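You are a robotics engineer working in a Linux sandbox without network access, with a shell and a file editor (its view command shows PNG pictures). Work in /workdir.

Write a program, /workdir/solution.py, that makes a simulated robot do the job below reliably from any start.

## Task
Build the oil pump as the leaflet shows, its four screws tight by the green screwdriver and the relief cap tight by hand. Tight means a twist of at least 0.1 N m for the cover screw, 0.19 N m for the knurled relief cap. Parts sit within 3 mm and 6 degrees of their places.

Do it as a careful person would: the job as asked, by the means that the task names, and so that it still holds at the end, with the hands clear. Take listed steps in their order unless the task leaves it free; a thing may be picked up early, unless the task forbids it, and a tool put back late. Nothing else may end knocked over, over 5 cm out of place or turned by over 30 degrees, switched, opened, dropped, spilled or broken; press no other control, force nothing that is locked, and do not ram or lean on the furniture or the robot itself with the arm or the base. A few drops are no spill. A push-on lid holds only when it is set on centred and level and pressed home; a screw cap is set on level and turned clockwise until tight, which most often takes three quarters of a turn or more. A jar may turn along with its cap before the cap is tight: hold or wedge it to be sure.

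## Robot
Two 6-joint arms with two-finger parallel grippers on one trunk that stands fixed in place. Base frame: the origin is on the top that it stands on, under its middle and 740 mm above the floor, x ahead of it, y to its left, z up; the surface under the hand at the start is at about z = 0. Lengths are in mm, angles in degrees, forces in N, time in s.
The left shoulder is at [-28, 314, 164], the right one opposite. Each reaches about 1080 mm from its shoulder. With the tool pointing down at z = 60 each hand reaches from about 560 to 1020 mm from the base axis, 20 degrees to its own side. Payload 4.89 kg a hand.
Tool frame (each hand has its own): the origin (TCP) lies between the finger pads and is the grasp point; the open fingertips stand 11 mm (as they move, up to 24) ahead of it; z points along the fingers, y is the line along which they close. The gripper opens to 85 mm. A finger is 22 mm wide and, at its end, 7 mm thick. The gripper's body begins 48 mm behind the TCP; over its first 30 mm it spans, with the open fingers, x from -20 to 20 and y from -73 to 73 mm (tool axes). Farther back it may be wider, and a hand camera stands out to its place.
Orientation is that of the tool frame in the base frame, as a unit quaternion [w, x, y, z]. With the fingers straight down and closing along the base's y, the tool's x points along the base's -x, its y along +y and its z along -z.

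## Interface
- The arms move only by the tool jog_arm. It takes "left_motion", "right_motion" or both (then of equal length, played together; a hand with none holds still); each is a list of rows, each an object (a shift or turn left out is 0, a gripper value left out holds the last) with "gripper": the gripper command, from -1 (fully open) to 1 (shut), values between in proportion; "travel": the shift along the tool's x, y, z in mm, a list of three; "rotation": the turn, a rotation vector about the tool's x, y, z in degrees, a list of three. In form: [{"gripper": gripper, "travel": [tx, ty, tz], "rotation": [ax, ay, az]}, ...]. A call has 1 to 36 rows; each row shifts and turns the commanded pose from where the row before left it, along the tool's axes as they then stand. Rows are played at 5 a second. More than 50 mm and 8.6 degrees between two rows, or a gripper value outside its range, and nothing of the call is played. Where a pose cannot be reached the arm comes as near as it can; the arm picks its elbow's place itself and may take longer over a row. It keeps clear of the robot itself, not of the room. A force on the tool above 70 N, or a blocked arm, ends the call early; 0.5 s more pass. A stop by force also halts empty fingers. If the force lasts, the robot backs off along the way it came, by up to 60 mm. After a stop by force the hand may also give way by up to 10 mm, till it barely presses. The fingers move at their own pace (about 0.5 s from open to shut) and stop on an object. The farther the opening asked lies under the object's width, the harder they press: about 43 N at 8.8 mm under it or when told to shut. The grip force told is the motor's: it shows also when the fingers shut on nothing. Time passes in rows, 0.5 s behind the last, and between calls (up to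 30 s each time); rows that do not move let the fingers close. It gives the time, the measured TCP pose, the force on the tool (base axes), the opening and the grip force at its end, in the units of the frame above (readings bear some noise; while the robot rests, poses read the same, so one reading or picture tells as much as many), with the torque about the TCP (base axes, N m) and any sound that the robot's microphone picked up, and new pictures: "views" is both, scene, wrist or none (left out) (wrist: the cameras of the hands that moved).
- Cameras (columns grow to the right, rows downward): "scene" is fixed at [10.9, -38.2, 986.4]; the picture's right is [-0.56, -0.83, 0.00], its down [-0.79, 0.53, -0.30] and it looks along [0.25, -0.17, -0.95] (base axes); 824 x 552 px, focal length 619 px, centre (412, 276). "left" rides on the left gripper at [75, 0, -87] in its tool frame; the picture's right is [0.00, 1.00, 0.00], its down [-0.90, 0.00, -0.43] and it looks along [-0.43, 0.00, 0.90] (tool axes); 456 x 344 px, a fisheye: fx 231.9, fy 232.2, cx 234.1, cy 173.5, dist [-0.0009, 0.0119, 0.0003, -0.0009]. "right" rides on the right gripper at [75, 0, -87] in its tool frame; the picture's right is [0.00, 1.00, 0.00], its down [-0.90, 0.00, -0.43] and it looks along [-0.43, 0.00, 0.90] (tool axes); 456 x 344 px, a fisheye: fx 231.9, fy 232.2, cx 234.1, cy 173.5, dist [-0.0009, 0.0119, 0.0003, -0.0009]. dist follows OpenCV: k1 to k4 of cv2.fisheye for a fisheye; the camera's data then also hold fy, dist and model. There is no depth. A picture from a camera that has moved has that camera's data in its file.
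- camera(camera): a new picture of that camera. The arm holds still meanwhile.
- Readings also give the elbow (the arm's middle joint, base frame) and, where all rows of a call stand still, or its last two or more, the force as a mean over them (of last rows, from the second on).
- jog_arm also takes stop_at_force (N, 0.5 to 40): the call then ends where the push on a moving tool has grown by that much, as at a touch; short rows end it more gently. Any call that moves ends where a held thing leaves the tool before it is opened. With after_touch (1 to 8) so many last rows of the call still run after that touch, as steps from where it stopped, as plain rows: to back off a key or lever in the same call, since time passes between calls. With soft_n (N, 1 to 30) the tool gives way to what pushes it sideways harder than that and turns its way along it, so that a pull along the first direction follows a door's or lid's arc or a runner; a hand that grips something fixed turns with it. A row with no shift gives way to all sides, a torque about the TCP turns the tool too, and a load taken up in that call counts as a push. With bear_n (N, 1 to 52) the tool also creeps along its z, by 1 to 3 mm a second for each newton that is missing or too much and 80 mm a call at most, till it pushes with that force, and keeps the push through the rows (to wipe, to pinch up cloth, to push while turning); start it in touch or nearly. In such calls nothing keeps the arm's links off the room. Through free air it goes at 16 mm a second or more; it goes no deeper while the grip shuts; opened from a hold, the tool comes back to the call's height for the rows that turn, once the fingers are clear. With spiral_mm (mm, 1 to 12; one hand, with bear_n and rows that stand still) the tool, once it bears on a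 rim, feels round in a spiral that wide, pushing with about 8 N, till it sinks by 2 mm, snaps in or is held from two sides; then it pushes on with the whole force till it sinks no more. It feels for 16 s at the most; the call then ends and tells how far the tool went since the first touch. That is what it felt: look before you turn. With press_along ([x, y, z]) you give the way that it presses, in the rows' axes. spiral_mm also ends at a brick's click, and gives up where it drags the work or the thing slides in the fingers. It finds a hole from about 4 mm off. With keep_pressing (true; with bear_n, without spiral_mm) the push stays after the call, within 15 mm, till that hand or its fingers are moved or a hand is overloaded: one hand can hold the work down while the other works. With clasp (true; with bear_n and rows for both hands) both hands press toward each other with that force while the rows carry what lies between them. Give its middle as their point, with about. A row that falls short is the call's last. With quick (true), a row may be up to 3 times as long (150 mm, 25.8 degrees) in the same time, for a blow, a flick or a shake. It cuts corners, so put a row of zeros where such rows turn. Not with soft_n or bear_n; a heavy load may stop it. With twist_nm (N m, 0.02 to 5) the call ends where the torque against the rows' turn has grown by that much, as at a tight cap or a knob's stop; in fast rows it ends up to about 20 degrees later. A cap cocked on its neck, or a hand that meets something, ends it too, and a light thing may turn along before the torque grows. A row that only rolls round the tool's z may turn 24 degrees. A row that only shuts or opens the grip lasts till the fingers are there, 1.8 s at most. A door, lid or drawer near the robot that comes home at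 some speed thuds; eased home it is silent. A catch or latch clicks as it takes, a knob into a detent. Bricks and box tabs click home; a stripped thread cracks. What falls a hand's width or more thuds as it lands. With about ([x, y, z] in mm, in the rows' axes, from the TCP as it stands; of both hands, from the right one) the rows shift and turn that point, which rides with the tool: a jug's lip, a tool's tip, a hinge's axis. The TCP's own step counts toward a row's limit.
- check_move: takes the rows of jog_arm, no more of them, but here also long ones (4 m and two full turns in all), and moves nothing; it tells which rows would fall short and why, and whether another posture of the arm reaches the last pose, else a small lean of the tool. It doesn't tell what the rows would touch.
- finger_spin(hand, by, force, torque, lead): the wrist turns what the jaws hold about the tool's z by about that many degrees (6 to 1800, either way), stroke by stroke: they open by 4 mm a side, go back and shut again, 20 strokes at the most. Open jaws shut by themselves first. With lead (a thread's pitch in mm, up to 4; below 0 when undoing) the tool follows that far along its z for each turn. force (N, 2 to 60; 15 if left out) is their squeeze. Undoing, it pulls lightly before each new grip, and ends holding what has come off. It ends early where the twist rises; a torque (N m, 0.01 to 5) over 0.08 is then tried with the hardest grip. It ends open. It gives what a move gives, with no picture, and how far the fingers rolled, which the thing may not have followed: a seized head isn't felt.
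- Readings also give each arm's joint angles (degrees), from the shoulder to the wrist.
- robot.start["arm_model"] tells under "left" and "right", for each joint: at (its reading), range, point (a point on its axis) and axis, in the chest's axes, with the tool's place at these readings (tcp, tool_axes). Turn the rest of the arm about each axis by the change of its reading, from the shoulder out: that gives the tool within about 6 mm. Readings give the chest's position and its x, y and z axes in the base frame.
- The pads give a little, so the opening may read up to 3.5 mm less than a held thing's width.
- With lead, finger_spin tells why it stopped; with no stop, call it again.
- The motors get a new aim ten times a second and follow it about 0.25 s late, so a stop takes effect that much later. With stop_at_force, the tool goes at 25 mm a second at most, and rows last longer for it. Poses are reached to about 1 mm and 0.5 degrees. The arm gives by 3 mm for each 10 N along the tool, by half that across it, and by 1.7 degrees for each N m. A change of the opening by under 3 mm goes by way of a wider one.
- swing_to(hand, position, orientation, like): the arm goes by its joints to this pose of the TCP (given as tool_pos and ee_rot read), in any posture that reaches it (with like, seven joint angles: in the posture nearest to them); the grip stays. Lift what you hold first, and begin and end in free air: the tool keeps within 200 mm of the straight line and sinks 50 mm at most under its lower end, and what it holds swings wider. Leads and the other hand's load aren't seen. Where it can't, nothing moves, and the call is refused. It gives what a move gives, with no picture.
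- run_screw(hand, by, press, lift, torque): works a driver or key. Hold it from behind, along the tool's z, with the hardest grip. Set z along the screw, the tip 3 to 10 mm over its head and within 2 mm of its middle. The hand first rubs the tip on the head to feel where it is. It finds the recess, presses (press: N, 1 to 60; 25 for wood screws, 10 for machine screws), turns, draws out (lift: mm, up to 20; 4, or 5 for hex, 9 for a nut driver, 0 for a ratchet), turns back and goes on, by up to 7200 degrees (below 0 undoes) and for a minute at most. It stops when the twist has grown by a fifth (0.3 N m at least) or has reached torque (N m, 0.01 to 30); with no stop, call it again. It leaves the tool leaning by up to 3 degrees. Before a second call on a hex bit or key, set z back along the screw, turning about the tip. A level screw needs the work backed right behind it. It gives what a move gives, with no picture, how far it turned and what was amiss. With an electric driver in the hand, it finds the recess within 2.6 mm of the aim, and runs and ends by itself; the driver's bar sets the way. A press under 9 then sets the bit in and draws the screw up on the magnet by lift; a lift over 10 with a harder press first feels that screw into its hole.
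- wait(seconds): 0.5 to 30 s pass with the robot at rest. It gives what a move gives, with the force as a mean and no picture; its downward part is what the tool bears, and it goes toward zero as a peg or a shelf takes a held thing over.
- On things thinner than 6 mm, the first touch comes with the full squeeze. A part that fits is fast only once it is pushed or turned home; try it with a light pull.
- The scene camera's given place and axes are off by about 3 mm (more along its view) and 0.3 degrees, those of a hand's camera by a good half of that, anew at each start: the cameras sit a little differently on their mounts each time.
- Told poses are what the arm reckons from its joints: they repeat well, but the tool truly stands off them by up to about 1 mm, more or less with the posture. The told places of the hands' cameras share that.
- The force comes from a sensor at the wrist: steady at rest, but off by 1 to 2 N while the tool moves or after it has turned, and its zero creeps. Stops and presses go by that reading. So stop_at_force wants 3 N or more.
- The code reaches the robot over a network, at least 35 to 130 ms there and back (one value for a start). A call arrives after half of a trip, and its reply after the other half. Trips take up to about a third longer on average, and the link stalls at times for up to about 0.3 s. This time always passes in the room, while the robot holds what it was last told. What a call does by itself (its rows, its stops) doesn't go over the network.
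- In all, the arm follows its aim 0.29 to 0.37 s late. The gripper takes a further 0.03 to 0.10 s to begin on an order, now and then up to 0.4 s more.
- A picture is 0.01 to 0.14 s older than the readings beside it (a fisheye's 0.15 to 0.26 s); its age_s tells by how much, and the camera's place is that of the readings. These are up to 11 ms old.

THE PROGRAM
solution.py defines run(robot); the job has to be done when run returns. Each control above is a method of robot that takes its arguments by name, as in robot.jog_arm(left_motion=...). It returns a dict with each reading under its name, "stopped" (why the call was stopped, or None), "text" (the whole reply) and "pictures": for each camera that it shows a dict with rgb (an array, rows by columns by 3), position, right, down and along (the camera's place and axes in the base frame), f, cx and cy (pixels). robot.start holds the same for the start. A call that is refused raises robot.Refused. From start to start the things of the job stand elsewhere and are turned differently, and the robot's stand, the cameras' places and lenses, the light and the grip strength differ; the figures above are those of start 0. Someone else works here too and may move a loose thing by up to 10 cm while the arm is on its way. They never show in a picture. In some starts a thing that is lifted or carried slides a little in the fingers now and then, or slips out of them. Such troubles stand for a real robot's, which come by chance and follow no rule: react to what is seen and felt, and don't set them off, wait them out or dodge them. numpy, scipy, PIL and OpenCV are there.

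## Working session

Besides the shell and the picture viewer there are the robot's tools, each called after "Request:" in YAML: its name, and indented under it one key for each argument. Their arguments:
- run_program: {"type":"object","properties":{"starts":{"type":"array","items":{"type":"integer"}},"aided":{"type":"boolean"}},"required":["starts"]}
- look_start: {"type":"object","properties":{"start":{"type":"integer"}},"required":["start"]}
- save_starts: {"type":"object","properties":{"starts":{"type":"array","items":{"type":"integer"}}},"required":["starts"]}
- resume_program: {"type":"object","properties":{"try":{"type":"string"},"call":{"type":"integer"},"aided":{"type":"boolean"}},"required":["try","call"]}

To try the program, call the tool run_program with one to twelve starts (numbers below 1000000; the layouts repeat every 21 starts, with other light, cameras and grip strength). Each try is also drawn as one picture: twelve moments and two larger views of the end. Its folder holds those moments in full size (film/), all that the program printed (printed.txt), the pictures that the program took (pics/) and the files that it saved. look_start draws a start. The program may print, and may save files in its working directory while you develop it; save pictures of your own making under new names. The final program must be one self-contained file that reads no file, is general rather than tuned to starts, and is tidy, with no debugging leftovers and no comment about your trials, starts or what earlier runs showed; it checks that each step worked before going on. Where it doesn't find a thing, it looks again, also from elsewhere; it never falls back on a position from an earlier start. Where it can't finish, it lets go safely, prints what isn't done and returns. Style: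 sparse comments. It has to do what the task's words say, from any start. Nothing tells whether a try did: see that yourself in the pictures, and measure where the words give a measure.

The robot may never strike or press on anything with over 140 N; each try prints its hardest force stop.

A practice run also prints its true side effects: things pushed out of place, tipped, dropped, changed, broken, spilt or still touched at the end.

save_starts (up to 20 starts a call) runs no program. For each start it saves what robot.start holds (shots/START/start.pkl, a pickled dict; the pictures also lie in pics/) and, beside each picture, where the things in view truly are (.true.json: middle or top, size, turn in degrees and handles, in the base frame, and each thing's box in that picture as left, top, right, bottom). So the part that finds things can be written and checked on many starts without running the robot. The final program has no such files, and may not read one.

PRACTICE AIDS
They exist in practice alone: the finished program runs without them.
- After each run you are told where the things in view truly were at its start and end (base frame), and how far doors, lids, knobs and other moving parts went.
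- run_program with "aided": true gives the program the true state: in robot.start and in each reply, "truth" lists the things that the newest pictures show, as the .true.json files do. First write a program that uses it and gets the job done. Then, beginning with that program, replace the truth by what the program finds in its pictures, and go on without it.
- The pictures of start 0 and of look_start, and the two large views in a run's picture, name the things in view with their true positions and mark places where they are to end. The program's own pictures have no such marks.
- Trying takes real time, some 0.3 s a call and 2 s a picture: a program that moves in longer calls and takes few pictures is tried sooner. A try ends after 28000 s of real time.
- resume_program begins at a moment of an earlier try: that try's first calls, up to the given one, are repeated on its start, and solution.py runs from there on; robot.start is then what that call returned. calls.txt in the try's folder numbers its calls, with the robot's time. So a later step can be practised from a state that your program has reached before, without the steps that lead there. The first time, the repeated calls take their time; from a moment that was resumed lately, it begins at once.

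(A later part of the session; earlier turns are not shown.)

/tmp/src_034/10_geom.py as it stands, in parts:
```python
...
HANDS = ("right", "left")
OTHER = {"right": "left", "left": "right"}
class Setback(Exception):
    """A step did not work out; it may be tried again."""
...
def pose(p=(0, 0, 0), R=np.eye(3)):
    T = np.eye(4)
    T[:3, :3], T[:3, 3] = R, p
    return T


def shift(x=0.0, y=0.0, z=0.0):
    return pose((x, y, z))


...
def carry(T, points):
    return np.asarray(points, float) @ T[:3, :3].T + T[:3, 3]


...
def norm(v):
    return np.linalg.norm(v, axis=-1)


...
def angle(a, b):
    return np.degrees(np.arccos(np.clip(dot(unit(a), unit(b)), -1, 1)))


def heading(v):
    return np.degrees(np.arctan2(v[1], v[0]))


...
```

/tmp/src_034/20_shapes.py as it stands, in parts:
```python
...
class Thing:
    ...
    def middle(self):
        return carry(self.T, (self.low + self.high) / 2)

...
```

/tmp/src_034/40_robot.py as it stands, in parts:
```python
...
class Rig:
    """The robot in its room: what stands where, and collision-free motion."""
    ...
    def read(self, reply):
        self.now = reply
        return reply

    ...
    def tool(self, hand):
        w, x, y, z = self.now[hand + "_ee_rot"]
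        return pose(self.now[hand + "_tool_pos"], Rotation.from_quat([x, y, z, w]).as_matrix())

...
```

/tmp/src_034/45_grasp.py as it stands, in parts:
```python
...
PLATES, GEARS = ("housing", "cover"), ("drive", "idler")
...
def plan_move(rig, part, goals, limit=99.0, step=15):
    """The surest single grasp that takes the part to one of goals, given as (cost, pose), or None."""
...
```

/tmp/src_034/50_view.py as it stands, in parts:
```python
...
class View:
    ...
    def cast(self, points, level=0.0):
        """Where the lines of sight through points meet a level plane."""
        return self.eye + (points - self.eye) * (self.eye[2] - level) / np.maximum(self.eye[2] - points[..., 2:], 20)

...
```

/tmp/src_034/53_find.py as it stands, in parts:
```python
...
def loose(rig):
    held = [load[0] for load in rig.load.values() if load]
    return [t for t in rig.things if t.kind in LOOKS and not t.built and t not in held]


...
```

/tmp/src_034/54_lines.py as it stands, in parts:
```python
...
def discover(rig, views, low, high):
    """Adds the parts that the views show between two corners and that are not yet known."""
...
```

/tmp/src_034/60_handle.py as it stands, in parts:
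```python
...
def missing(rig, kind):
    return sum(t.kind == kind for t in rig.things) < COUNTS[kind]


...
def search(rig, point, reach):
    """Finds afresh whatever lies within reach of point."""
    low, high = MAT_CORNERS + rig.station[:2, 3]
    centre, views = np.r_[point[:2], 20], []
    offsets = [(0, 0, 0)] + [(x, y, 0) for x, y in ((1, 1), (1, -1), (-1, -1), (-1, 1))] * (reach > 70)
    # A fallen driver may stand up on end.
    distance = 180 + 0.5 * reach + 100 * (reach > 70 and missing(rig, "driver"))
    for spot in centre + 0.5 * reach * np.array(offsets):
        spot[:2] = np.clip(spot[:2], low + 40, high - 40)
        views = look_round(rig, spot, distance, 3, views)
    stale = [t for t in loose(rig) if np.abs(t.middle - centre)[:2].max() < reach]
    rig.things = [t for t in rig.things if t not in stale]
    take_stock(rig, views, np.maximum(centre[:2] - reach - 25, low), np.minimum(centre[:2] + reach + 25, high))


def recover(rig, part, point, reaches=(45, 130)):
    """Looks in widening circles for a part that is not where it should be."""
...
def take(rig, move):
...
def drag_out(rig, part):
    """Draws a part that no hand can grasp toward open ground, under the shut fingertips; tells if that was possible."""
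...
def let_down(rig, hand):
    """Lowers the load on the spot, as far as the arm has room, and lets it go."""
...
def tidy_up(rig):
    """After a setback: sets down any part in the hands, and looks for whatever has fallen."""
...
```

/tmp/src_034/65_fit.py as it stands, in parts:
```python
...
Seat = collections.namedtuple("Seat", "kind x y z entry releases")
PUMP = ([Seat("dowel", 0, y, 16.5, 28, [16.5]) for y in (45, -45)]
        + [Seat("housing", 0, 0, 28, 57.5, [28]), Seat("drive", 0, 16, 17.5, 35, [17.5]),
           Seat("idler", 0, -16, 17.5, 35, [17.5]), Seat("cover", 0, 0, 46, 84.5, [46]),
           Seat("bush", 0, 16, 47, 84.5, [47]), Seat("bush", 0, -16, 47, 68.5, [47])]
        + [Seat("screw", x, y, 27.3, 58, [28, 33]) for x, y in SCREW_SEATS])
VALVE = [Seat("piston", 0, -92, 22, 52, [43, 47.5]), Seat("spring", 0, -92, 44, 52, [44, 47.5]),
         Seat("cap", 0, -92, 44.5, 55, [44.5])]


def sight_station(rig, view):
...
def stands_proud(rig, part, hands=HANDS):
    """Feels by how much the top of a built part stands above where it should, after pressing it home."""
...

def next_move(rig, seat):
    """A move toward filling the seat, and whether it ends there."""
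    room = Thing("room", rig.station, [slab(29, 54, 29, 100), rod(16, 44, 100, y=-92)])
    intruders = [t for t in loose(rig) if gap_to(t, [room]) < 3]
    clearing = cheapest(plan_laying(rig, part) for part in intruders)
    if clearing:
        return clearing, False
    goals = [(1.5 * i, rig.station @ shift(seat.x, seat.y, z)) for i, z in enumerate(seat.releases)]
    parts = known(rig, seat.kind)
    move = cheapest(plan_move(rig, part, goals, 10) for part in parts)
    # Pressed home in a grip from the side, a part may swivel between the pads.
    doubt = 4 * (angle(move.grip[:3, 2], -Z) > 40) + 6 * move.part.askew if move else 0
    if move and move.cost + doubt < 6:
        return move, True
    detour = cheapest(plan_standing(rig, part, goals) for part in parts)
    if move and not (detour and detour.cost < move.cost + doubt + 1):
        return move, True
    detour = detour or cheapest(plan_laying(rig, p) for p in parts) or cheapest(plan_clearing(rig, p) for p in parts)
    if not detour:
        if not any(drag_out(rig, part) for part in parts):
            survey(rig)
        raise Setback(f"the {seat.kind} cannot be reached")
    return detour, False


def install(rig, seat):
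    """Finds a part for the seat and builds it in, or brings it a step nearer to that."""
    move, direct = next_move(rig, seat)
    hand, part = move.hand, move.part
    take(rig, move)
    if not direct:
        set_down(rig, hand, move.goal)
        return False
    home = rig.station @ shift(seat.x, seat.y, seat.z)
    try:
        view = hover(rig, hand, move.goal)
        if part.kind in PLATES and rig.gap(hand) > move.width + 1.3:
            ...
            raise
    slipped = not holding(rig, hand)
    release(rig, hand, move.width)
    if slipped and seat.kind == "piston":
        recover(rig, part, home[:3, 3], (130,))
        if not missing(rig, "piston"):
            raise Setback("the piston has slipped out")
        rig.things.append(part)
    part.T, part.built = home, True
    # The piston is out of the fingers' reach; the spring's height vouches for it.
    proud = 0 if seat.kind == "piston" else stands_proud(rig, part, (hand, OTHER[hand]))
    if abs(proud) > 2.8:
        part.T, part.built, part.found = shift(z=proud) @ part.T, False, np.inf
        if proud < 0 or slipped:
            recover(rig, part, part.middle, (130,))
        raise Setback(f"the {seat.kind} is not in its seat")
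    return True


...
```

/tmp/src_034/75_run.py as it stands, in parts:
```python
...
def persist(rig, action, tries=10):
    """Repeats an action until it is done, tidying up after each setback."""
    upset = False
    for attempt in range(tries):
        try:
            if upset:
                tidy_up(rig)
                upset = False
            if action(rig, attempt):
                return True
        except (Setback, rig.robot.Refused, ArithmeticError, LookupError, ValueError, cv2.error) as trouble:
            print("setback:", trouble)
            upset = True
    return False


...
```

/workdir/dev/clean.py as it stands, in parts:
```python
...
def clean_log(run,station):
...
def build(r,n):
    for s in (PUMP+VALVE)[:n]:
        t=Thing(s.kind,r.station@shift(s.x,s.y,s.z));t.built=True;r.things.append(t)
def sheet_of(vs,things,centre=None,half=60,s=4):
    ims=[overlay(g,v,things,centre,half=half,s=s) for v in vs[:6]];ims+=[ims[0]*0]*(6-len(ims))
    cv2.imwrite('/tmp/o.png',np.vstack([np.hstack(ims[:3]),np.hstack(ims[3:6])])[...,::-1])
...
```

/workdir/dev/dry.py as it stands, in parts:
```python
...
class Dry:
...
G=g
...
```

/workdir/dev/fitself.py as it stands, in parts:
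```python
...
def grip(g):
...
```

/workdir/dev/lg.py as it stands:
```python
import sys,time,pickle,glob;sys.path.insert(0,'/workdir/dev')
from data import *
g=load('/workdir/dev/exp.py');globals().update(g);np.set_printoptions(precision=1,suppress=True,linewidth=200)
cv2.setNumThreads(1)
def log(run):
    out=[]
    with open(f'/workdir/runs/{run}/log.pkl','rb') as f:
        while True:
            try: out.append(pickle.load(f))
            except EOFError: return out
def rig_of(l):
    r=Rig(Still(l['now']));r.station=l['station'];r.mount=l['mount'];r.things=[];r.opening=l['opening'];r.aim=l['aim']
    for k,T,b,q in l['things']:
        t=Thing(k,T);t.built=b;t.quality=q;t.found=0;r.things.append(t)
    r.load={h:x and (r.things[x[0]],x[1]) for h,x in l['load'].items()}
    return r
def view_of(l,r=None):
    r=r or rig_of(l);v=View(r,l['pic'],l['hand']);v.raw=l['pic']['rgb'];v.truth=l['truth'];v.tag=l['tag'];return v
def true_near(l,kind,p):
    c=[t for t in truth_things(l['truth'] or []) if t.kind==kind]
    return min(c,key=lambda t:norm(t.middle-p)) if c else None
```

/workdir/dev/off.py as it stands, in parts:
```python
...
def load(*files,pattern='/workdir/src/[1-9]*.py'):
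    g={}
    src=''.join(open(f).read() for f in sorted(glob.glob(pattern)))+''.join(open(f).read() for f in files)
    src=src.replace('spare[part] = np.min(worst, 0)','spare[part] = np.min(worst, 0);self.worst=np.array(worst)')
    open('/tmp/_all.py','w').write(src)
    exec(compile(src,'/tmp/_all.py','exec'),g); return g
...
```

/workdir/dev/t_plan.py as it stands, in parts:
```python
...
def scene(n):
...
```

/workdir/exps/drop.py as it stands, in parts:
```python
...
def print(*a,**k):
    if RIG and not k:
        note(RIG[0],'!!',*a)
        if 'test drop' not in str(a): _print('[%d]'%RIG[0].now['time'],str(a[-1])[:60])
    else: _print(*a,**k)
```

View /tmp/o.png

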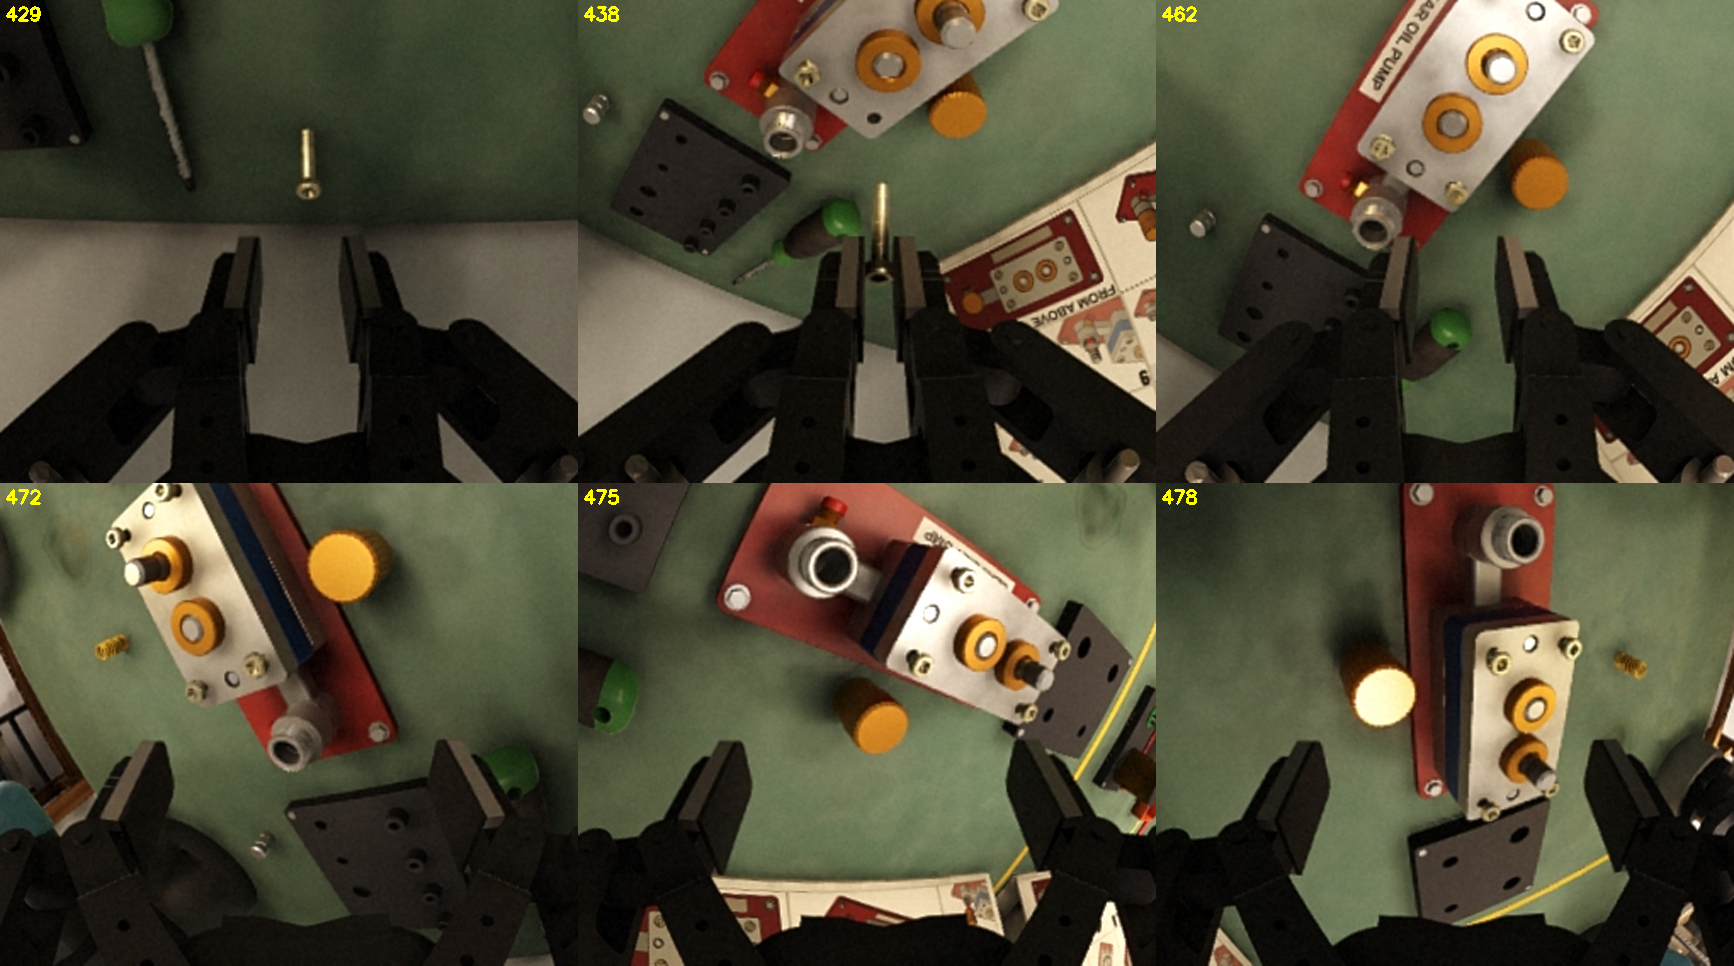

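```bash
cd /workdir; python3 - <<'E'
def sub(p,a,b):
    s=open(p).read();assert s.count(a)==1,(p,a,s.count(a));open(p,'w').write(s.replace(a,b))
sub('src/60_handle.py',"""    offsets = [(0, 0, 0)] + [(x, y, 0) for x, y in ((1, 1), (1, -1), (-1, -1), (-1, 1))] * (reach > 70)
""","""    offsets = [(0, 0, 0)] + [(x, y, 0) for x, y in ((1, 1), (1, -1), (-1, -1), (-1, 1)) if reach > 70]
""")
sub('src/75_run.py',"""        except (Setback, rig.robot.Refused, ArithmeticError, LookupError, ValueError, cv2.error) as trouble:
""","""        except Exception as trouble:
""")
sub('src/65_fit.py','''def next_move(rig, seat):
''','''def already_in(rig, seat):
    """Whether a part that was seen in the seat, or lost near it, is felt to be there."""
    part = Thing(seat.kind, rig.station @ shift(seat.x, seat.y, seat.z))
    seen = [t for t in loose(rig) if t.kind == seat.kind and norm(t.middle - part.middle) < 5]
    lost = missing(rig, seat.kind) and seat.kind in rig.lost and norm((rig.lost[seat.kind] - part.middle)[:2]) < 60
    if seat.kind == "piston" or not (seen or lost and seat.kind not in PLATES):
        return False
    things, rig.things = rig.things, [t for t in rig.things if t not in seen] + [part]
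    try:
        part.built = abs(stands_proud(rig, part)) < SEATED
    except Setback:
        pass
    if not part.built:
        rig.things = things
    return part.built


def next_move(rig, seat):
''')
sub('src/65_fit.py','''    move, direct = next_move(rig, seat)
''','''    if already_in(rig, seat):
        return True
    move, direct = next_move(rig, seat)
''')
sub('src/65_fit.py','''    part.T, part.built = home, True
    # The piston is out of the fingers' reach; the spring's height vouches for it.
    proud = 0 if seat.kind == "piston" else stands_proud(rig, part, (hand, OTHER[hand]))
    if abs(proud) > 2.8:
        part.T, part.built, part.found = shift(z=proud) @ part.T, False, np.inf
        if proud < 0 or slipped:
            recover(rig, part, part.middle, (130,))
        raise Setback(f"the {seat.kind} is not in its seat")
    return True
''','''    part.T, part.found = home, np.inf
    # The piston is out of the fingers' reach; the spring's height vouches for it.
    proud = 0 if seat.kind == "piston" else stands_proud(rig, part, (hand, OTHER[hand]))
    # A part that has caught may drop in once the fingers leave it.
    if proud > SEATED:
        proud = stands_proud(rig, part, (hand, OTHER[hand]))
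    part.built = abs(proud) < SEATED
    if not part.built:
        part.T = shift(z=proud) @ part.T
        if proud < 0 or slipped:
            recover(rig, part, part.middle, (130,))
        raise Setback(f"the {seat.kind} is not in its seat")
    return True
''')
sub('src/65_fit.py','''         Seat("cap", 0, -92, 44.5, 55, [44.5])]
''','''         Seat("cap", 0, -92, 44.5, 55, [44.5])]
SEATED = 2.8
''')
E
sed -n 60,80p dev/dry.py; grep -n "built" src/*.py | grep -v "^src/65" | cut -c1-150
```

```text
        persist(r,stand_down,2)
    finally: G.update(old)
    print(n,'cpu %d sim %d calls %d'%(time.time()-t0,r.now['time'],rob.calls),out,flush=True)
    return r
if __name__=='__main__':
    for n in map(int,sys.argv[1:]): dry(n)
src/20_shapes.py:13:# Each part stands on its origin, the way up that it is built in.
src/20_shapes.py:63:        self.built = self.askew = False
src/53_find.py:37:    return [t for t in rig.things if t.built or t.kind not in LOOKS]
src/53_find.py:42:    return [t for t in rig.things if t.kind in LOOKS and not t.built and t not in held]
src/53_find.py:220:    solids = [(t.T, s) for t in rig.things if t.built or t.kind in MARKS for s in t.solids if min(s[3:5]) > 8]
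src/53_find.py:240:    """How deep the part reaches into what is built or fixed."""
src/53_find.py:241:    return max(depth([t for t in rig.things if t.built or t.kind in MARKS], carry(part.T, part.skin(4)) + lift * Z).max(), 0)
src/53_find.py:311:        if kind == "driver" or sum(t.kind == kind and t.built for t in rig.things) == COUNTS[kind]:
src/54_lines.py:114:    clear = gap_to(part, [t for t in rig.things if not t.built and t.kind not in MARKS]) > -3
src/60_handle.py:183:    rig.go(hand, raised(T, rig.hand_balls(hand), 100), [T], [t for t in rig.things if t.built or t.kind == "base"])
src/75_run.py:67:    print("not done: " + "; ".join(name for name, _ in todo) if todo else "the pump is built")
```

```bash
cd /workdir; export OMP_NUM_THREADS=1; python3 - <<'E'
def sub(p,a,b):
    s=open(p).read();assert s.count(a)==1,(p,a,s.count(a));open(p,'w').write(s.replace(a,b))
sub('src/65_fit.py','''    lost = missing(rig, seat.kind) and seat.kind in rig.lost and norm((rig.lost[seat.kind] - part.middle)[:2]) < 60
    if seat.kind == "piston" or not (seen or lost and seat.kind not in PLATES):
''','''    lost = seat.kind in rig.lost and missing(rig, seat.kind) and seat.kind not in PLATES
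    if seat.kind == "piston" or not (seen or lost):
''')
sub('src/65_fit.py','"""Whether a part that was seen in the seat, or lost near it, is felt to be there."""','"""Whether a part that was seen in the seat, or is lost, is felt to be there."""')
E
cat > /tmp/u2.py <<'E'
import sys;sys.path.insert(0,'/workdir/dev')
from dry import *
import traceback
r0=scene(0);rob=Dry(r0.robot.start);r=Rig(rob);r.station=r0.station;r.things=r0.things
for t in r.things: t.quality=.7;t.found=0
og=G['grasp']
def gr(rig,h,p,grip,w): rob.width[h]=w;og(rig,h,p,grip,w)
orel=G['release']
def rl(rig,h,w): rob.width[h]=0;orel(rig,h,w)
calls=[]
G.update(grasp=gr,release=rl,snap=lambda rig,h:None,still_there=lambda *a:True,fit_edges=lambda *a,**k:None,unmasked=lambda v:v,
  look_round=lambda rig,p,d,n,views=():calls.append((p.round(),d)) or [],take_stock=lambda *a:None,survey=lambda rig:None)
def t(name,f):
    try: print(name,f())
    except Exception: print(name,traceback.format_exc()[-600:])
keep=list(r.things)
def reset(): r.things=list(keep)
scr=next(x for x in loose(r) if x.kind=='bush');goals=[(0,r.station@shift(0,16,47))]
t('search',lambda:(search(r,scr.middle,np.float64(62)),search(r,scr.middle,130),len(calls)));reset()
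t('take',lambda:take(r,plan_move(r,scr,goals)));h=next(h for h in HANDS if r.load[h])
t('let_down',lambda:(let_down(r,h),scr.middle));reset();scr.T=scr.origin
t('take',lambda:take(r,plan_move(r,scr,goals)));h=next(h for h in HANDS if r.load[h])
t('tidy',lambda:(tidy_up(r),scr.middle));reset()
t('drag',lambda:drag_out(r,scr));reset()
d=next(x for x in loose(r) if x.kind=='driver')
t('drag driver',lambda:drag_out(r,d));reset()
r.lost['dowel']=r.station[:3,3];r.things.remove(next(x for x in loose(r) if x.kind=='dowel'))
n=len(r.things);t('already',lambda:(already_in(r,PUMP[0]),len(r.things)-n))
G['stands_proud']=lambda *a:0.3
t('already',lambda:(already_in(r,PUMP[0]),len(r.things)-n,already_in(r,PUMP[1])))
E
python3 /tmp/u2.py; python3 dev/dry.py 4
```

```text
search (None, None, 6)
take None
let_down (None, array([ 159.5, -192.3,    8. ]))
take None
tidy (None, array([ 110., -187.,    6.]))
drag True
drag driver True
already (np.False_, 0)
already (True, 1, False)
4 cpu 25 sim 775 calls 461 ['bush(0) l c5.1 w25 p24->0']
```

```bash
cd /workdir; grep -c "idler does not" runs/032*/printed.txt | tr '\n' ' '; cat > /tmp/cs.py <<'E'
import json,glob,os,sys,numpy as np,cv2
run=sys.argv[1];a,b=map(int,sys.argv[2:4]);skip=int(sys.argv[4]) if len(sys.argv)>4 else 1
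calls=[l.split() for l in open(f'/workdir/runs/{run}/calls.txt')]
cams=[c for c in calls if c[-1]=='camera']
fs=[f for f in sorted(glob.glob(f'/workdir/runs/{run}/pics/*.png'),key=lambda f:int(os.path.basename(f).split('_')[0])) if not os.path.basename(f).startswith('000')]
ims=[]
for c,f in zip(cams,fs):
    if a<=int(c[0])<=b:
        im=cv2.imread(f);im=cv2.resize(im[40:344,70:400],None,fx=1.2,fy=1.2,interpolation=cv2.INTER_CUBIC);cv2.putText(im,c[0]+' '+c[1]+' '+os.path.basename(f)[:-4],(5,20),0,.6,(0,255,255),2);ims.append(im)
ims=ims[::skip][:12];print(len(ims))
while len(ims)%4: ims.append(ims[0]*0)
cv2.imwrite('/tmp/o.png',np.vstack([np.hstack(ims[i:i+4]) for i in range(0,len(ims),4)]))
E
awk '$1>195 && $1<480 {d=$2-p; printf "%s:%.0f%s ", $1,d,($4=="camera"?"CAM":"")} {p=$2} END{print ""}' runs/034_start56/calls.txt
```

```text
runs/032_start41/printed.txt:0 runs/032_start42/printed.txt:1 runs/032_start43/printed.txt:0 runs/032_start44/printed.txt:0 runs/032_start45/printed.txt:0 runs/032_start46/printed.txt:1 runs/032_start47/printed.txt:0 runs/032_start48/printed.txt:0 runs/032_start49/printed.txt:0 runs/032_start50/printed.txt:0 runs/032_start51/printed.txt:0 runs/032_start52/printed.txt:0 196:6 197:1 198:1 199:1 200:1 201:1 202:1 203:3 204:1 205:1 206:12 207:5 208:6 209:1 210:1 211:0CAM 212:2 213:2 214:1 215:1 216:2 217:1 218:5 219:1 220:0CAM 221:4 222:4 223:1 224:1 225:1 226:1 227:6 228:4 229:1 230:1 231:0CAM 232:4 233:1 234:0CAM 235:3 236:1 237:0CAM 238:4 239:5 240:1 241:1 242:1 243:0CAM 244:3 245:3 246:1 247:1 248:2 249:1 250:4 251:1 252:1 253:0CAM 254:4 255:2 256:5 257:1 258:1 259:1 260:1 261:1 262:2 263:1 264:3 265:1 266:1 267:1 268:2 269:1 270:1 271:0CAM 272:1 273:2 274:1 275:1 276:2 277:2 278:1 279:0CAM 280:4 281:2 282:2 283:1 284:1 285:2 286:1 287:2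 288:2 289:2 290:5 291:1 292:2 293:5 294:17 295:1 296:2 297:5 298:1 299:2 300:2 301:1 302:0CAM 303:4 304:4 305:1 306:1 307:1 308:1 309:2 310:2 311:1 312:0CAM 313:5 314:1 315:0CAM 316:4 317:1 318:0CAM 319:3 320:2 321:1 322:1 323:0CAM 324:2 325:2 326:1 327:1 328:1 329:1 330:3 331:2 332:1 333:0CAM 334:4 335:1 336:0CAM 337:3 338:1 339:0CAM 340:3 341:2 342:1 343:1 344:0CAM 345:2 346:2 347:1 348:2 349:1 350:1 351:3 352:2 353:1 354:0CAM 355:4 356:1 357:0CAM 358:3 359:1 360:0CAM 361:3 362:1 363:2 364:4 365:1 366:1 367:0CAM 368:2 369:2 370:1 371:1 372:1 373:1 374:3 375:2 376:1 377:0CAM 378:5 379:1 380:0CAM 381:3 382:1 383:0CAM 384:2 385:1 386:2 387:5 388:1 389:1 390:0CAM 391:2 392:2 393:1 394:1 395:2 396:2 397:1 398:1 399:0CAM 400:4 401:1 402:1 403:1 404:2 405:1 406:2 407:2 408:2 409:5 410:3 411:1 412:2 413:5 414:17 415:1 416:2 417:5 418:1 419:1 420:2 421:6 422:1 423:0CAM 424:4 425:4 426:1 427:1 428:1 429:1 430:2 431:2 432:1 433:0CAM 434:4 435:1 436:0CAM 437:3 438:1 439:0CAM 440:3 441:6 442:1 443:1 444:0CAM 445:2 446:2 447:1 448:1 449:2 450:5 451:1 452:0CAM 453:3 454:2 455:2 456:1 457:1 458:2 459:1 460:2 461:2 462:2 463:5 464:1 465:2 466:5 467:14 468:1 469:2 470:5 471:10 472:1 473:1 474:1 475:1 476:1 477:1 478:1 479:3 
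```

```bash
cd /workdir; python3 /tmp/cs.py 034_start56 271 380; mv /tmp/o.png /tmp/o1.png; python3 /tmp/cs.py 034_start56 354 500
```

```text
12
12
```

View /tmp/o1.png

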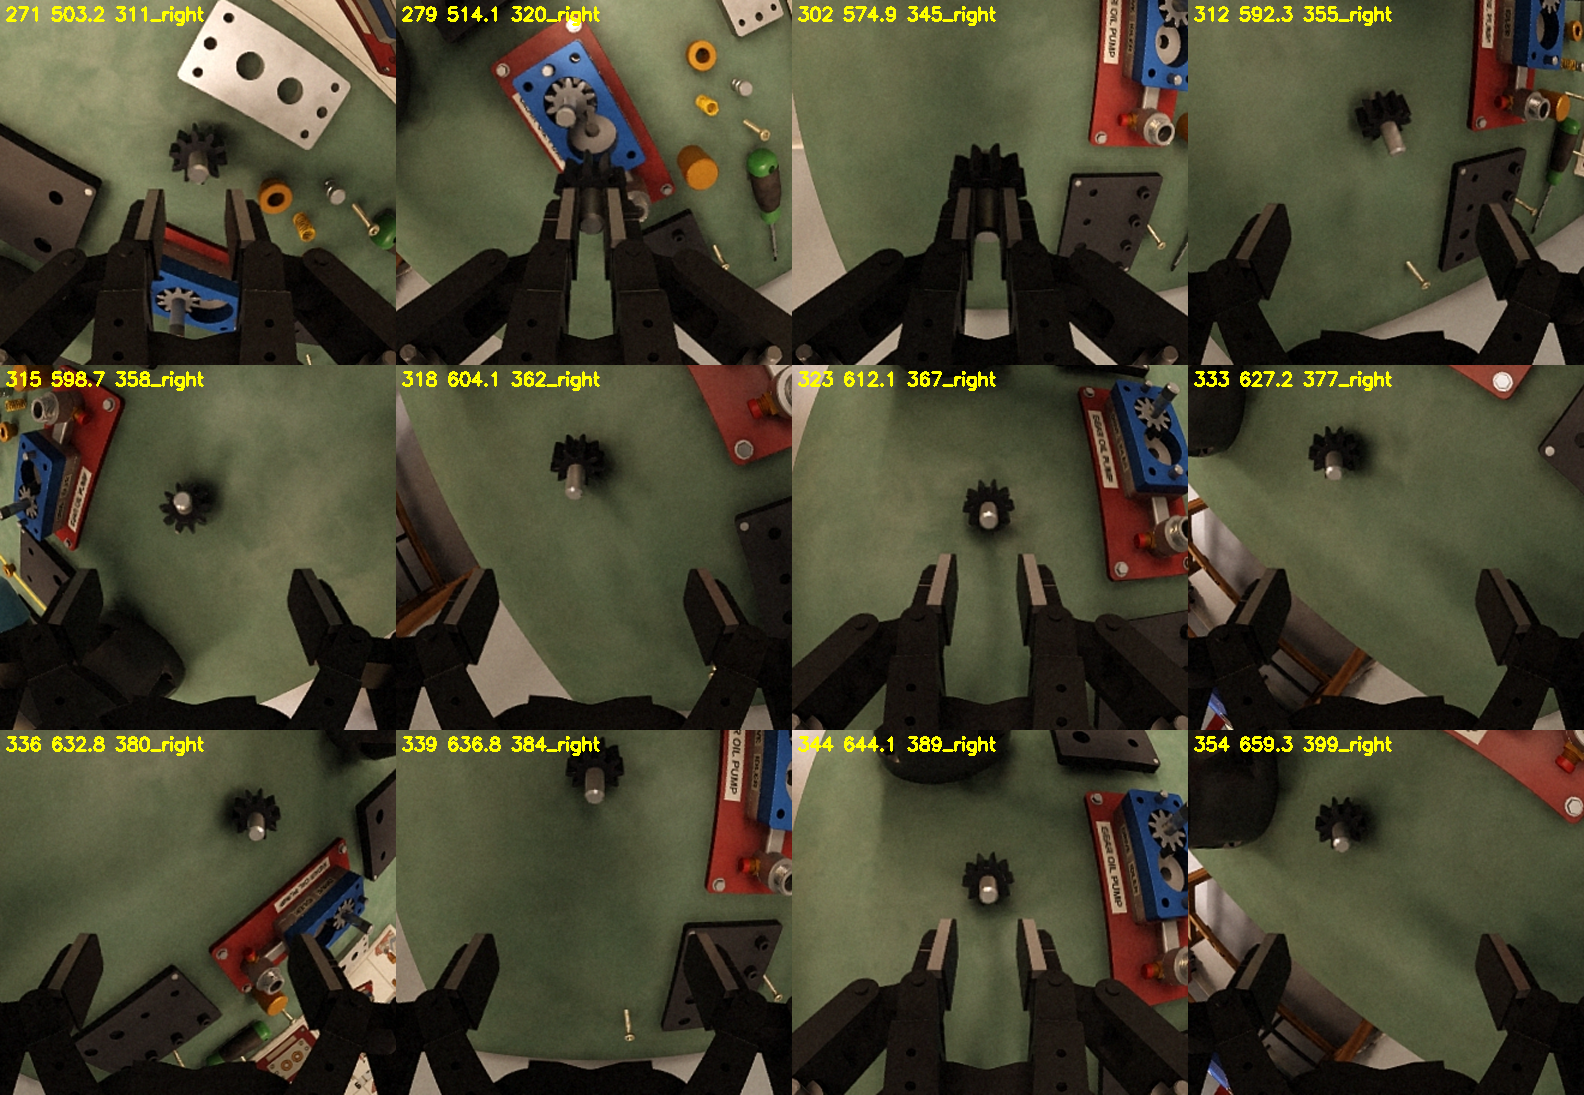

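```bash
cd /workdir; export OMP_NUM_THREADS=1; cat > /tmp/u3.py <<'E'
exec(open('/workdir/dev/clean.py').read())
L=clean_log('034_start56',(250,-587));pickle.dump(L,open('/tmp/clean56.pkl','wb'))
for span,pk in (((355,363),367),((377,385),389),((399,408),412)):
    ls=[l for l in L if span[0]<=l['n']<span[1]];r=rig_of(ls[-1]);build(r,4);vs=[view_of(l) for l in ls]
    r.lost={'idler':r.station[:3,3]}
    c=vs[0].cast(vs[0].eye+100*carry(pose(R=vs[0].T[:3,:3]),[0,-.12,1]),20)
    discover(r,vs,c[:2]-70,c[:2]+70)
    p=[t for t in loose(r) if t.kind=='idler']
    print(span,len(vs),[(t.kind,t.middle.round(),int(angle(t.axis,Z)),int(heading(t.axis)),round(float(t.quality),2)) for t in loose(r)])
    l=min(L,key=lambda l:abs(l['n']-pk));T=rig_of(l).tool(l['hand']);print('  pick pic',l['n'],'tool',T[:3,3],'z',T[:3,2].round(2),'y',T[:3,1].round(2))
    m=plan_move(r,p[0],[(0,r.station@shift(0,-16,17.5))]);print('  ',m and (m.cost,m.width,m.opening,angle(m.grip[:3,2],-Z),m.grip[:3,3]))
    if span[0]==355: first=(vs+[view_of(l)],p)
sheet_of(first[0],first[1],half=45,s=5)
E
python3 /tmp/u3.py
```

```text
(355, 363) 3 [('idler', array([ 100., -677.,   23.]), 40, -91, 0.3)]
  pick pic 367 tool [  99.2 -720.9  102.7] z [ 0.   0.7 -0.8] y [ 1. -0.  0.]
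   (np.float64(0.6047513614365472), 12, 28, np.float64(0.0), array([-0. ,  0. , 59.6]))
(377, 385) 3 [('idler', array([ 102., -619.,   23.]), 40, -92, 0.39)]
  pick pic 389 tool [  98.9 -664.4  102.7] z [ 0.   0.7 -0.8] y [ 1. -0. -0.]
   (np.float64(0.6024528462736376), 12, 28, np.float64(0.0), array([-0. ,  0. , 59.6]))
(399, 408) 3 [('idler', array([ 101., -573.,   23.]), 40, -96, 0.32)]
  pick pic 413 tool [  97.3 -617.9  102.2] z [ 0.1  0.7 -0.8] y [ 1.  -0.1  0. ]
   (np.float64(0.6125229737799485), 12, 28, np.float64(0.0), array([-0. ,  0. , 59.6]))
```

View /tmp/o.png

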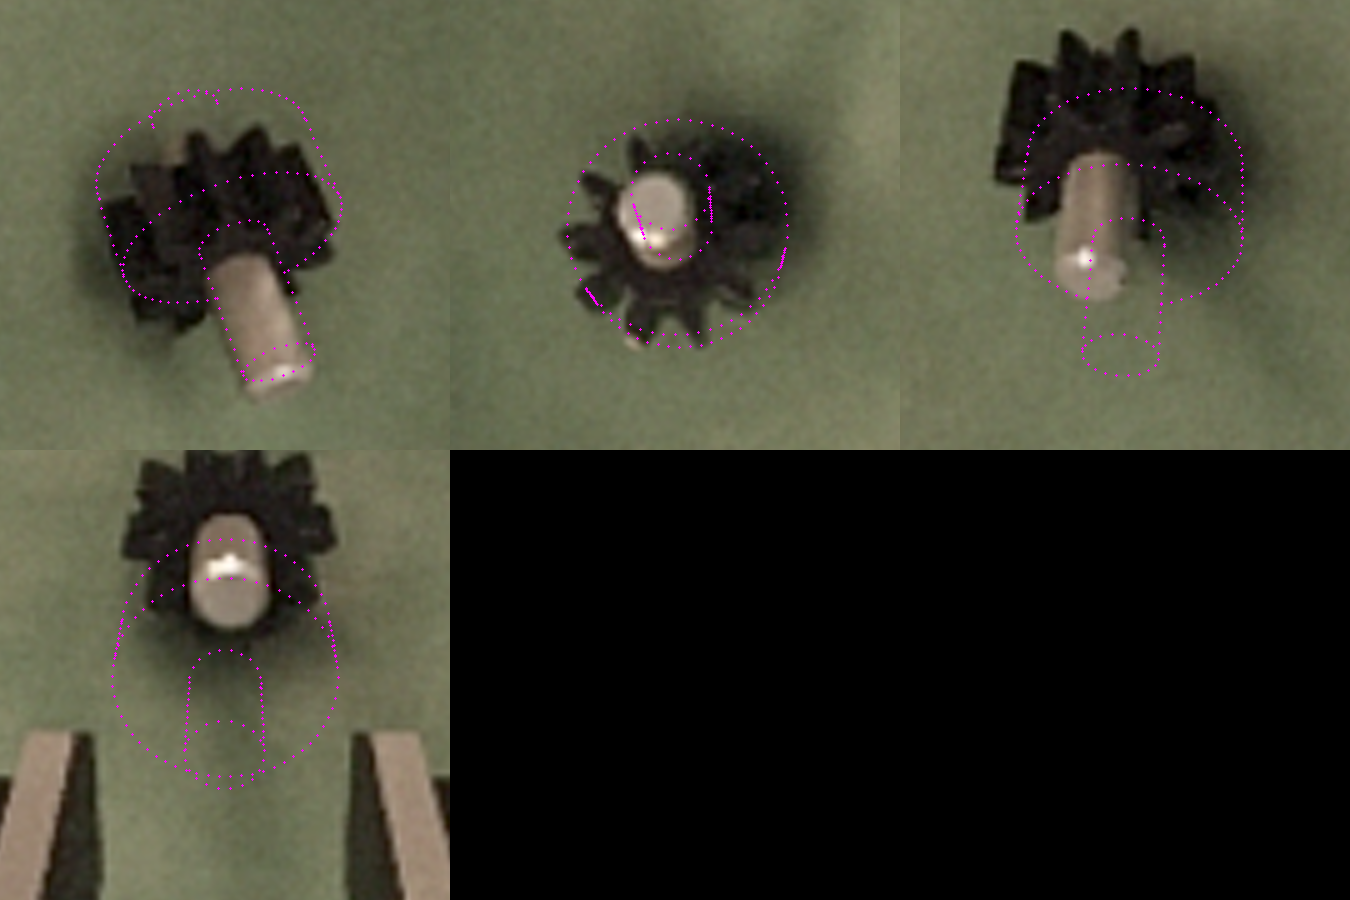

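```bash
cd /workdir; for f in runs/0{28,29,30,31,33}*/trace.txt; do awk -v f=$f '/hover idler/{on=1; s=f": "} on&&/sink|bear/{gsub(/\[[0-9]+ p[0-9]+ c[0-9]+\] +/,""); gsub(/ +/," "); s=s" | "substr($0,1,58)} on&&/proud|!!|searched/{print s" => "$4" "$5" "$6" "$7; on=0}' $f; done 2>/dev/null | sed 's/runs\///; s/\/trace.txt//; s/row [0-9]*: touch/T/g' | cut -c1-420 | head -50; python3 /tmp/cs.py 034_start56 365 500
```

```text
028_start5:  | sink [126.4 204.4 18.3] T => searched [130.8 179.2 18.3]
028_start5:  | sink [ -0.4 -16.8 17. ] T | sink tool [ 0.3 -15.7 91.6] T => proud idler -1.4 
029_start0:  | sink [ -0.3 -15.8 35.2] T | sink [ 0.2 -15.2 35.2] T | sink [ -0.3 -15.7 18. ] T | sink tool [ -0.2 -15.7 92.9] T => proud idler -0.1 
029_start11:  | sink [ 1. -16.1 35.1] T | sink [ 0.1 -15.6 27.4] T | bear (11,) {} [ 0.2 -15.5 18.7]  | sink [ 0.2 -15.5 18.8]  | sink tool [ 0.5 -16.2 92.5] T => proud idler -0.5 
029_start12:  | sink [-145.5 211.2 19.3] T => searched [-169.5 220. 19.1]
029_start12:  | sink [-170. 220.1 0. ] T => searched [-170. 220.2 25.5]
029_start12:  | sink [ -0. -16.5 34.3] T | sink [ -0.1 -16.8 34.5] T | sink [ -0.9 -16.6 17.5]  | sink tool [ -0.5 -15.6 91.9] T => proud idler -1.1 
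029_start14:  | sink [ -0.3 -16. 33.9] T | sink [ -0.2 -16. 33.5] T | sink [ 0.4 -15.5 34. ] T | bear (11,) {} [ 0.5 -15.9 33.6]  | bear (11,) {'twist': 18} [ 0.6 -17.5 28.4]  | sink [ 0.6 -17.6 27.9] T | bear (11,) {} [ 0.5 -17.3 27.6]  | bear (11,) {'twist': 18} [ -0.3 -17.4 24.5]  | sink [ -0.3 -17.3 24.5] T | bear (11,) {} [ -0.3 -16.8 24.5]  | bear (11,) {'twist': 18} [ -0.6 -16.7 22.9]  | sink tool [ 0.2 -16.3 
029_start15:  | sink [ 0.1 -16.6 35. ] T | sink [ -0.7 -16. 35. ] T | sink [ 0.3 -15.9 17.7] T | sink tool [ 0.2 -16.6 92.7] T => proud idler -0.3 
029_start16:  | sink [ -0.7 -15.5 17.5] T | sink tool [ -7.2 -14.2 93.8] T => proud idler -0.5 
029_start17:  | sink [129.8 -40. 0.8] T => searched [129.9 -39.9 26.3]
029_start17:  | sink [ 0.2 -15.5 34.9] T | sink [ 0.9 -16.3 34.9] T | sink [ 0.2 -15.9 17.9] T | sink tool [ 0.1 -16.4 92.7] T => proud idler -0.3 
029_start18:  | sink [ 0.2 -16.3 17.6]  | sink tool [ 0. -16.5 92.5] T => proud idler -0.5 
029_start19:  | sink [-176.2 142.9 20. ] T => searched [-189. 120.9 20.
029_start19:  | sink [ 0.7 -16.1 18. ] T | sink tool [ -0. -16.8 92.9] T => proud idler -0.2 
029_start5:  | sink [125.2 206. 18.3] T => searched [129.6 180.9 18.2]
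029_start5:  | sink [ 0.6 -15.8 34.7] T | sink [ -0.6 -16.6 34.7] T | sink [ 0.4 -16. 34.3] T | bear (11,) {} [ 0.5 -16.2 33.9]  | bear (11,) {'twist': 18} [ 0.1 -16.6 16.5]  | sink [ -0.1 -16.3 16.4]  | sink tool [ 0.3 -16.1 91.6] T => proud idler -1.5 
029_start9:  | sink [ -0.2 -15.6 26. ] T | bear (11,) {} [ -0.4 -15.7 17.2]  | sink [ -0.4 -15.8 17.3] T | sink tool [ 0.5 -15.7 91.8] T => proud idler -1.2 
031_start22:  | sink [ -0.2 -15.8 34.9] T | sink [ 0.9 -15.8 34.8] T | sink [ -0.1 -16.1 17.5] T | sink tool [ 0.6 -16.2 92.7] T => proud idler -0.4 
031_start23:  | sink [ 0.2 -16.2 18.1] T | sink tool [ -0.4 -16.4 92.9] T => proud idler -0.1 
031_start24:  | sink [ 0.4 -16. 34.8] T | sink [ -0.1 -15.5 34.5] T | sink [ 0.2 -16.2 17.2]  | sink tool [ -0.1 -16.4 92.4] T => proud idler -0.6 
031_start25:  | sink [ 0.2 -15.7 26.8] T | bear (11,) {} [ 0.5 -15.7 17.6]  | sink [ 0.4 -15.5 17.2] T | sink tool [ -0.2 -15.9 92.3] T => proud idler -0.8 
031_start27:  | sink [ 0.3 -16.4 18.2] T | sink tool [ 0.3 -16.1 93.5] T => proud idler 0.5 
031_start28:  | sink [ -0. -15.8 35.1] T | sink [ 0.5 -16.4 35.1] T | sink [ -0.2 -16.2 17.9] T | sink tool [ 0.2 -15.8 93. ] T => proud idler -0.0 
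031_start29:  | sink [ 0.2 -17.4 34.6] T | sink [ 0.2 -16.2 34.3] T | sink [ 0.3 -16.4 33.8] T | bear (11,) {} [ 0.5 -17.2 33.2]  | bear (11,) {'twist': 18} [ 1.9 -18.3 29.3]  | sink [ 1.4 -17.9 28.7] T | bear (11,) {} [ 1.1 -17.8 28.8]  | bear (11,) {'twist': 18} [ 2.2 -18.3 28.4]  | bear (11,) {'spiral_mm': 3} [ -0.3 -16.7 24.7] the right t | sink [ -0.2 -17. 24.6] T | bear (11,) {} [ -0.1 -17.1 24.6]  | bear (11,)
031_start29:  | sink [-130.3 -120.7 0.6] T => searched [-130.2 -120.6 26.1]
031_start29:  | sink [ 0.6 -17.1 34.8] T | sink [ -0.3 -15.7 17.4] T | sink tool [ 0.4 -15.8 92.8] T => proud idler -0.3 
031_start31:  | sink [ -0.2 -15.7 35.2] T | sink [ 0.3 -16. 35.2] T | sink [ -0.3 -16.1 17.9] T | sink tool [ 0.4 -15.6 92.7] T => proud idler -0.4 
031_start34:  | sink [ -0.3 -16.2 34.9] T | sink [ 0.1 -16.4 17.3] T | sink tool [ -0.4 -15.7 91.8] T => proud idler -1.2 
031_start35:  | sink [ 0. -15.9 17.4]  | sink tool [ 0.5 -16.4 92.3] T => proud idler -0.8 
031_start39:  | sink [ 0.2 -16.1 40. ] T | sink [ -0.6 -15.6 39.8] T | sink [ -0.2 -17. 40.3] T | bear (11,) {} [ -0.3 -17. 40.3]  | bear (11,) {'twist': 18} [ 0.5 -16.6 32.6]  | sink [ 0.5 -16.5 32.6] T | bear (11,) {} [ 0.6 -16.7 32.6]  | bear (11,) {'twist': 18} [ -0.1 -18.8 22.2]  | sink [ -0.3 -18.6 22. ] T | sink tool [ -0.3 -16.5 92. ] T => proud idler -1.0 
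031_start40:  | sink [-178. 141.8 19.6] T => searched [-190.8 119.8 19.5]
031_start40:  | sink [-130.3 161. -0.5] T => searched [-130.3 160.7 25.
031_start40:  | sink [ -0.2 -16.3 35.4] T | sink [ -0.9 -16.6 35.4] T | sink [ -0.1 -15.7 35.1] T | bear (11,) {} [ 0.5 -16.1 34.6]  | bear (11,) {'twist': 18} [ 0.8 -16.4 17. ]  | sink [ 0.2 -16.6 17.1]  | sink tool [ 0.9 -16.5 92.7] T => proud idler -0.3 
033_start0:  | sink [-154.8 93.8 19.8] T => searched [-150.4 118.9 19.9]
033_start0:  | sink [-109.5 60.3 1.4] T => searched [-109.4 60.2 26.9]
033_start0:  | sink [ 0.3 -16. 34.9] T | sink [ -0.5 -16.2 17.7] T | sink tool [ 0.1 -15.9 92.7] T => proud idler -0.3 
033_start12:  | sink [125.7 145.2 18.8] T => searched [130.1 120.1 18.8]
033_start12:  | sink [ 0.4 -16.9 35.8] T | sink [ -0.2 -16.2 28. ] T | bear (11,) {} [ -0.8 -16.1 19.6]  | sink [ -0.6 -16.5 18.4]  | sink tool [ 0.2 -16.1 92.6] T => proud idler -0.4 
033_start14:  | sink [129.7 99.7 1.3] T => searched [129.8 99.6 26.8]
033_start14:  | sink [ 0.1 -16.7 17.1]  | sink tool [ 0.2 -16.8 92.4] T => proud idler -0.6 
033_start16:  | sink [ 0.1 -17. 46.3] T => !! setback: a straight
033_start16:  | sink [129.4 100.4 10.5] T => searched [129.3 100.3 36.
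033_start16:  | sink [ 0.4 -15.5 34.8] T | sink [ -0.3 -15.9 34.8] T | sink [ 0.5 -15.9 34.7] T | bear (11,) {} [ 1. -16.3 34.4]  | bear (11,) {'twist': 18} [ 1.8 -17.5 25.5]  | sink [ -0.5 -15.5 18.2]  | sink tool [ -7.3 -13.7 93.8] T => proud idler -0.6 
033_start18:  | sink [ 0.4 -16.7 17.6]  | sink tool [ -0.3 -15.6 92.6] T => proud idler -0.4 
033_start19:  | sink [ 0.5 -16.2 36.2] T | sink [ 0.3 -16.4 33.5] T | sink [ 0.3 -15.7 36. ] T | bear (11,) {} [ 0.6 -16.1 34.2]  | bear (11,) {'twist': 18} [ 1. -16.8 29.5]  | sink [ 1. -17.2 29.3] T | bear (11,) {} [ 1.1 -17.2 29.1]  | bear (11,) {'twist': 18} [ 1.2 -17.3 26.6]  | bear (11,) {'spiral_mm': 3} [ -1.5 -18.1 25.6] the right t | bear (11,) {'spiral_mm': 6} [ 1.1 -18.5 25.6] the right to => !! setback: t
033_start19:  | sink [129.8 60.2 -3.7] T => searched [129.9 60.1 21.8]
033_start19:  | sink [ 0.7 -16.4 18.7] T | sink tool [ 0.2 -16.5 93. ] T => proud idler -0.0 
033_start2:  | sink [-150.3 -200.2 16.4]  => !! setback: the load
033_start41:  | sink [105.5 5.2 19.4] T => searched [109.9 -20. 19.5]
12
```

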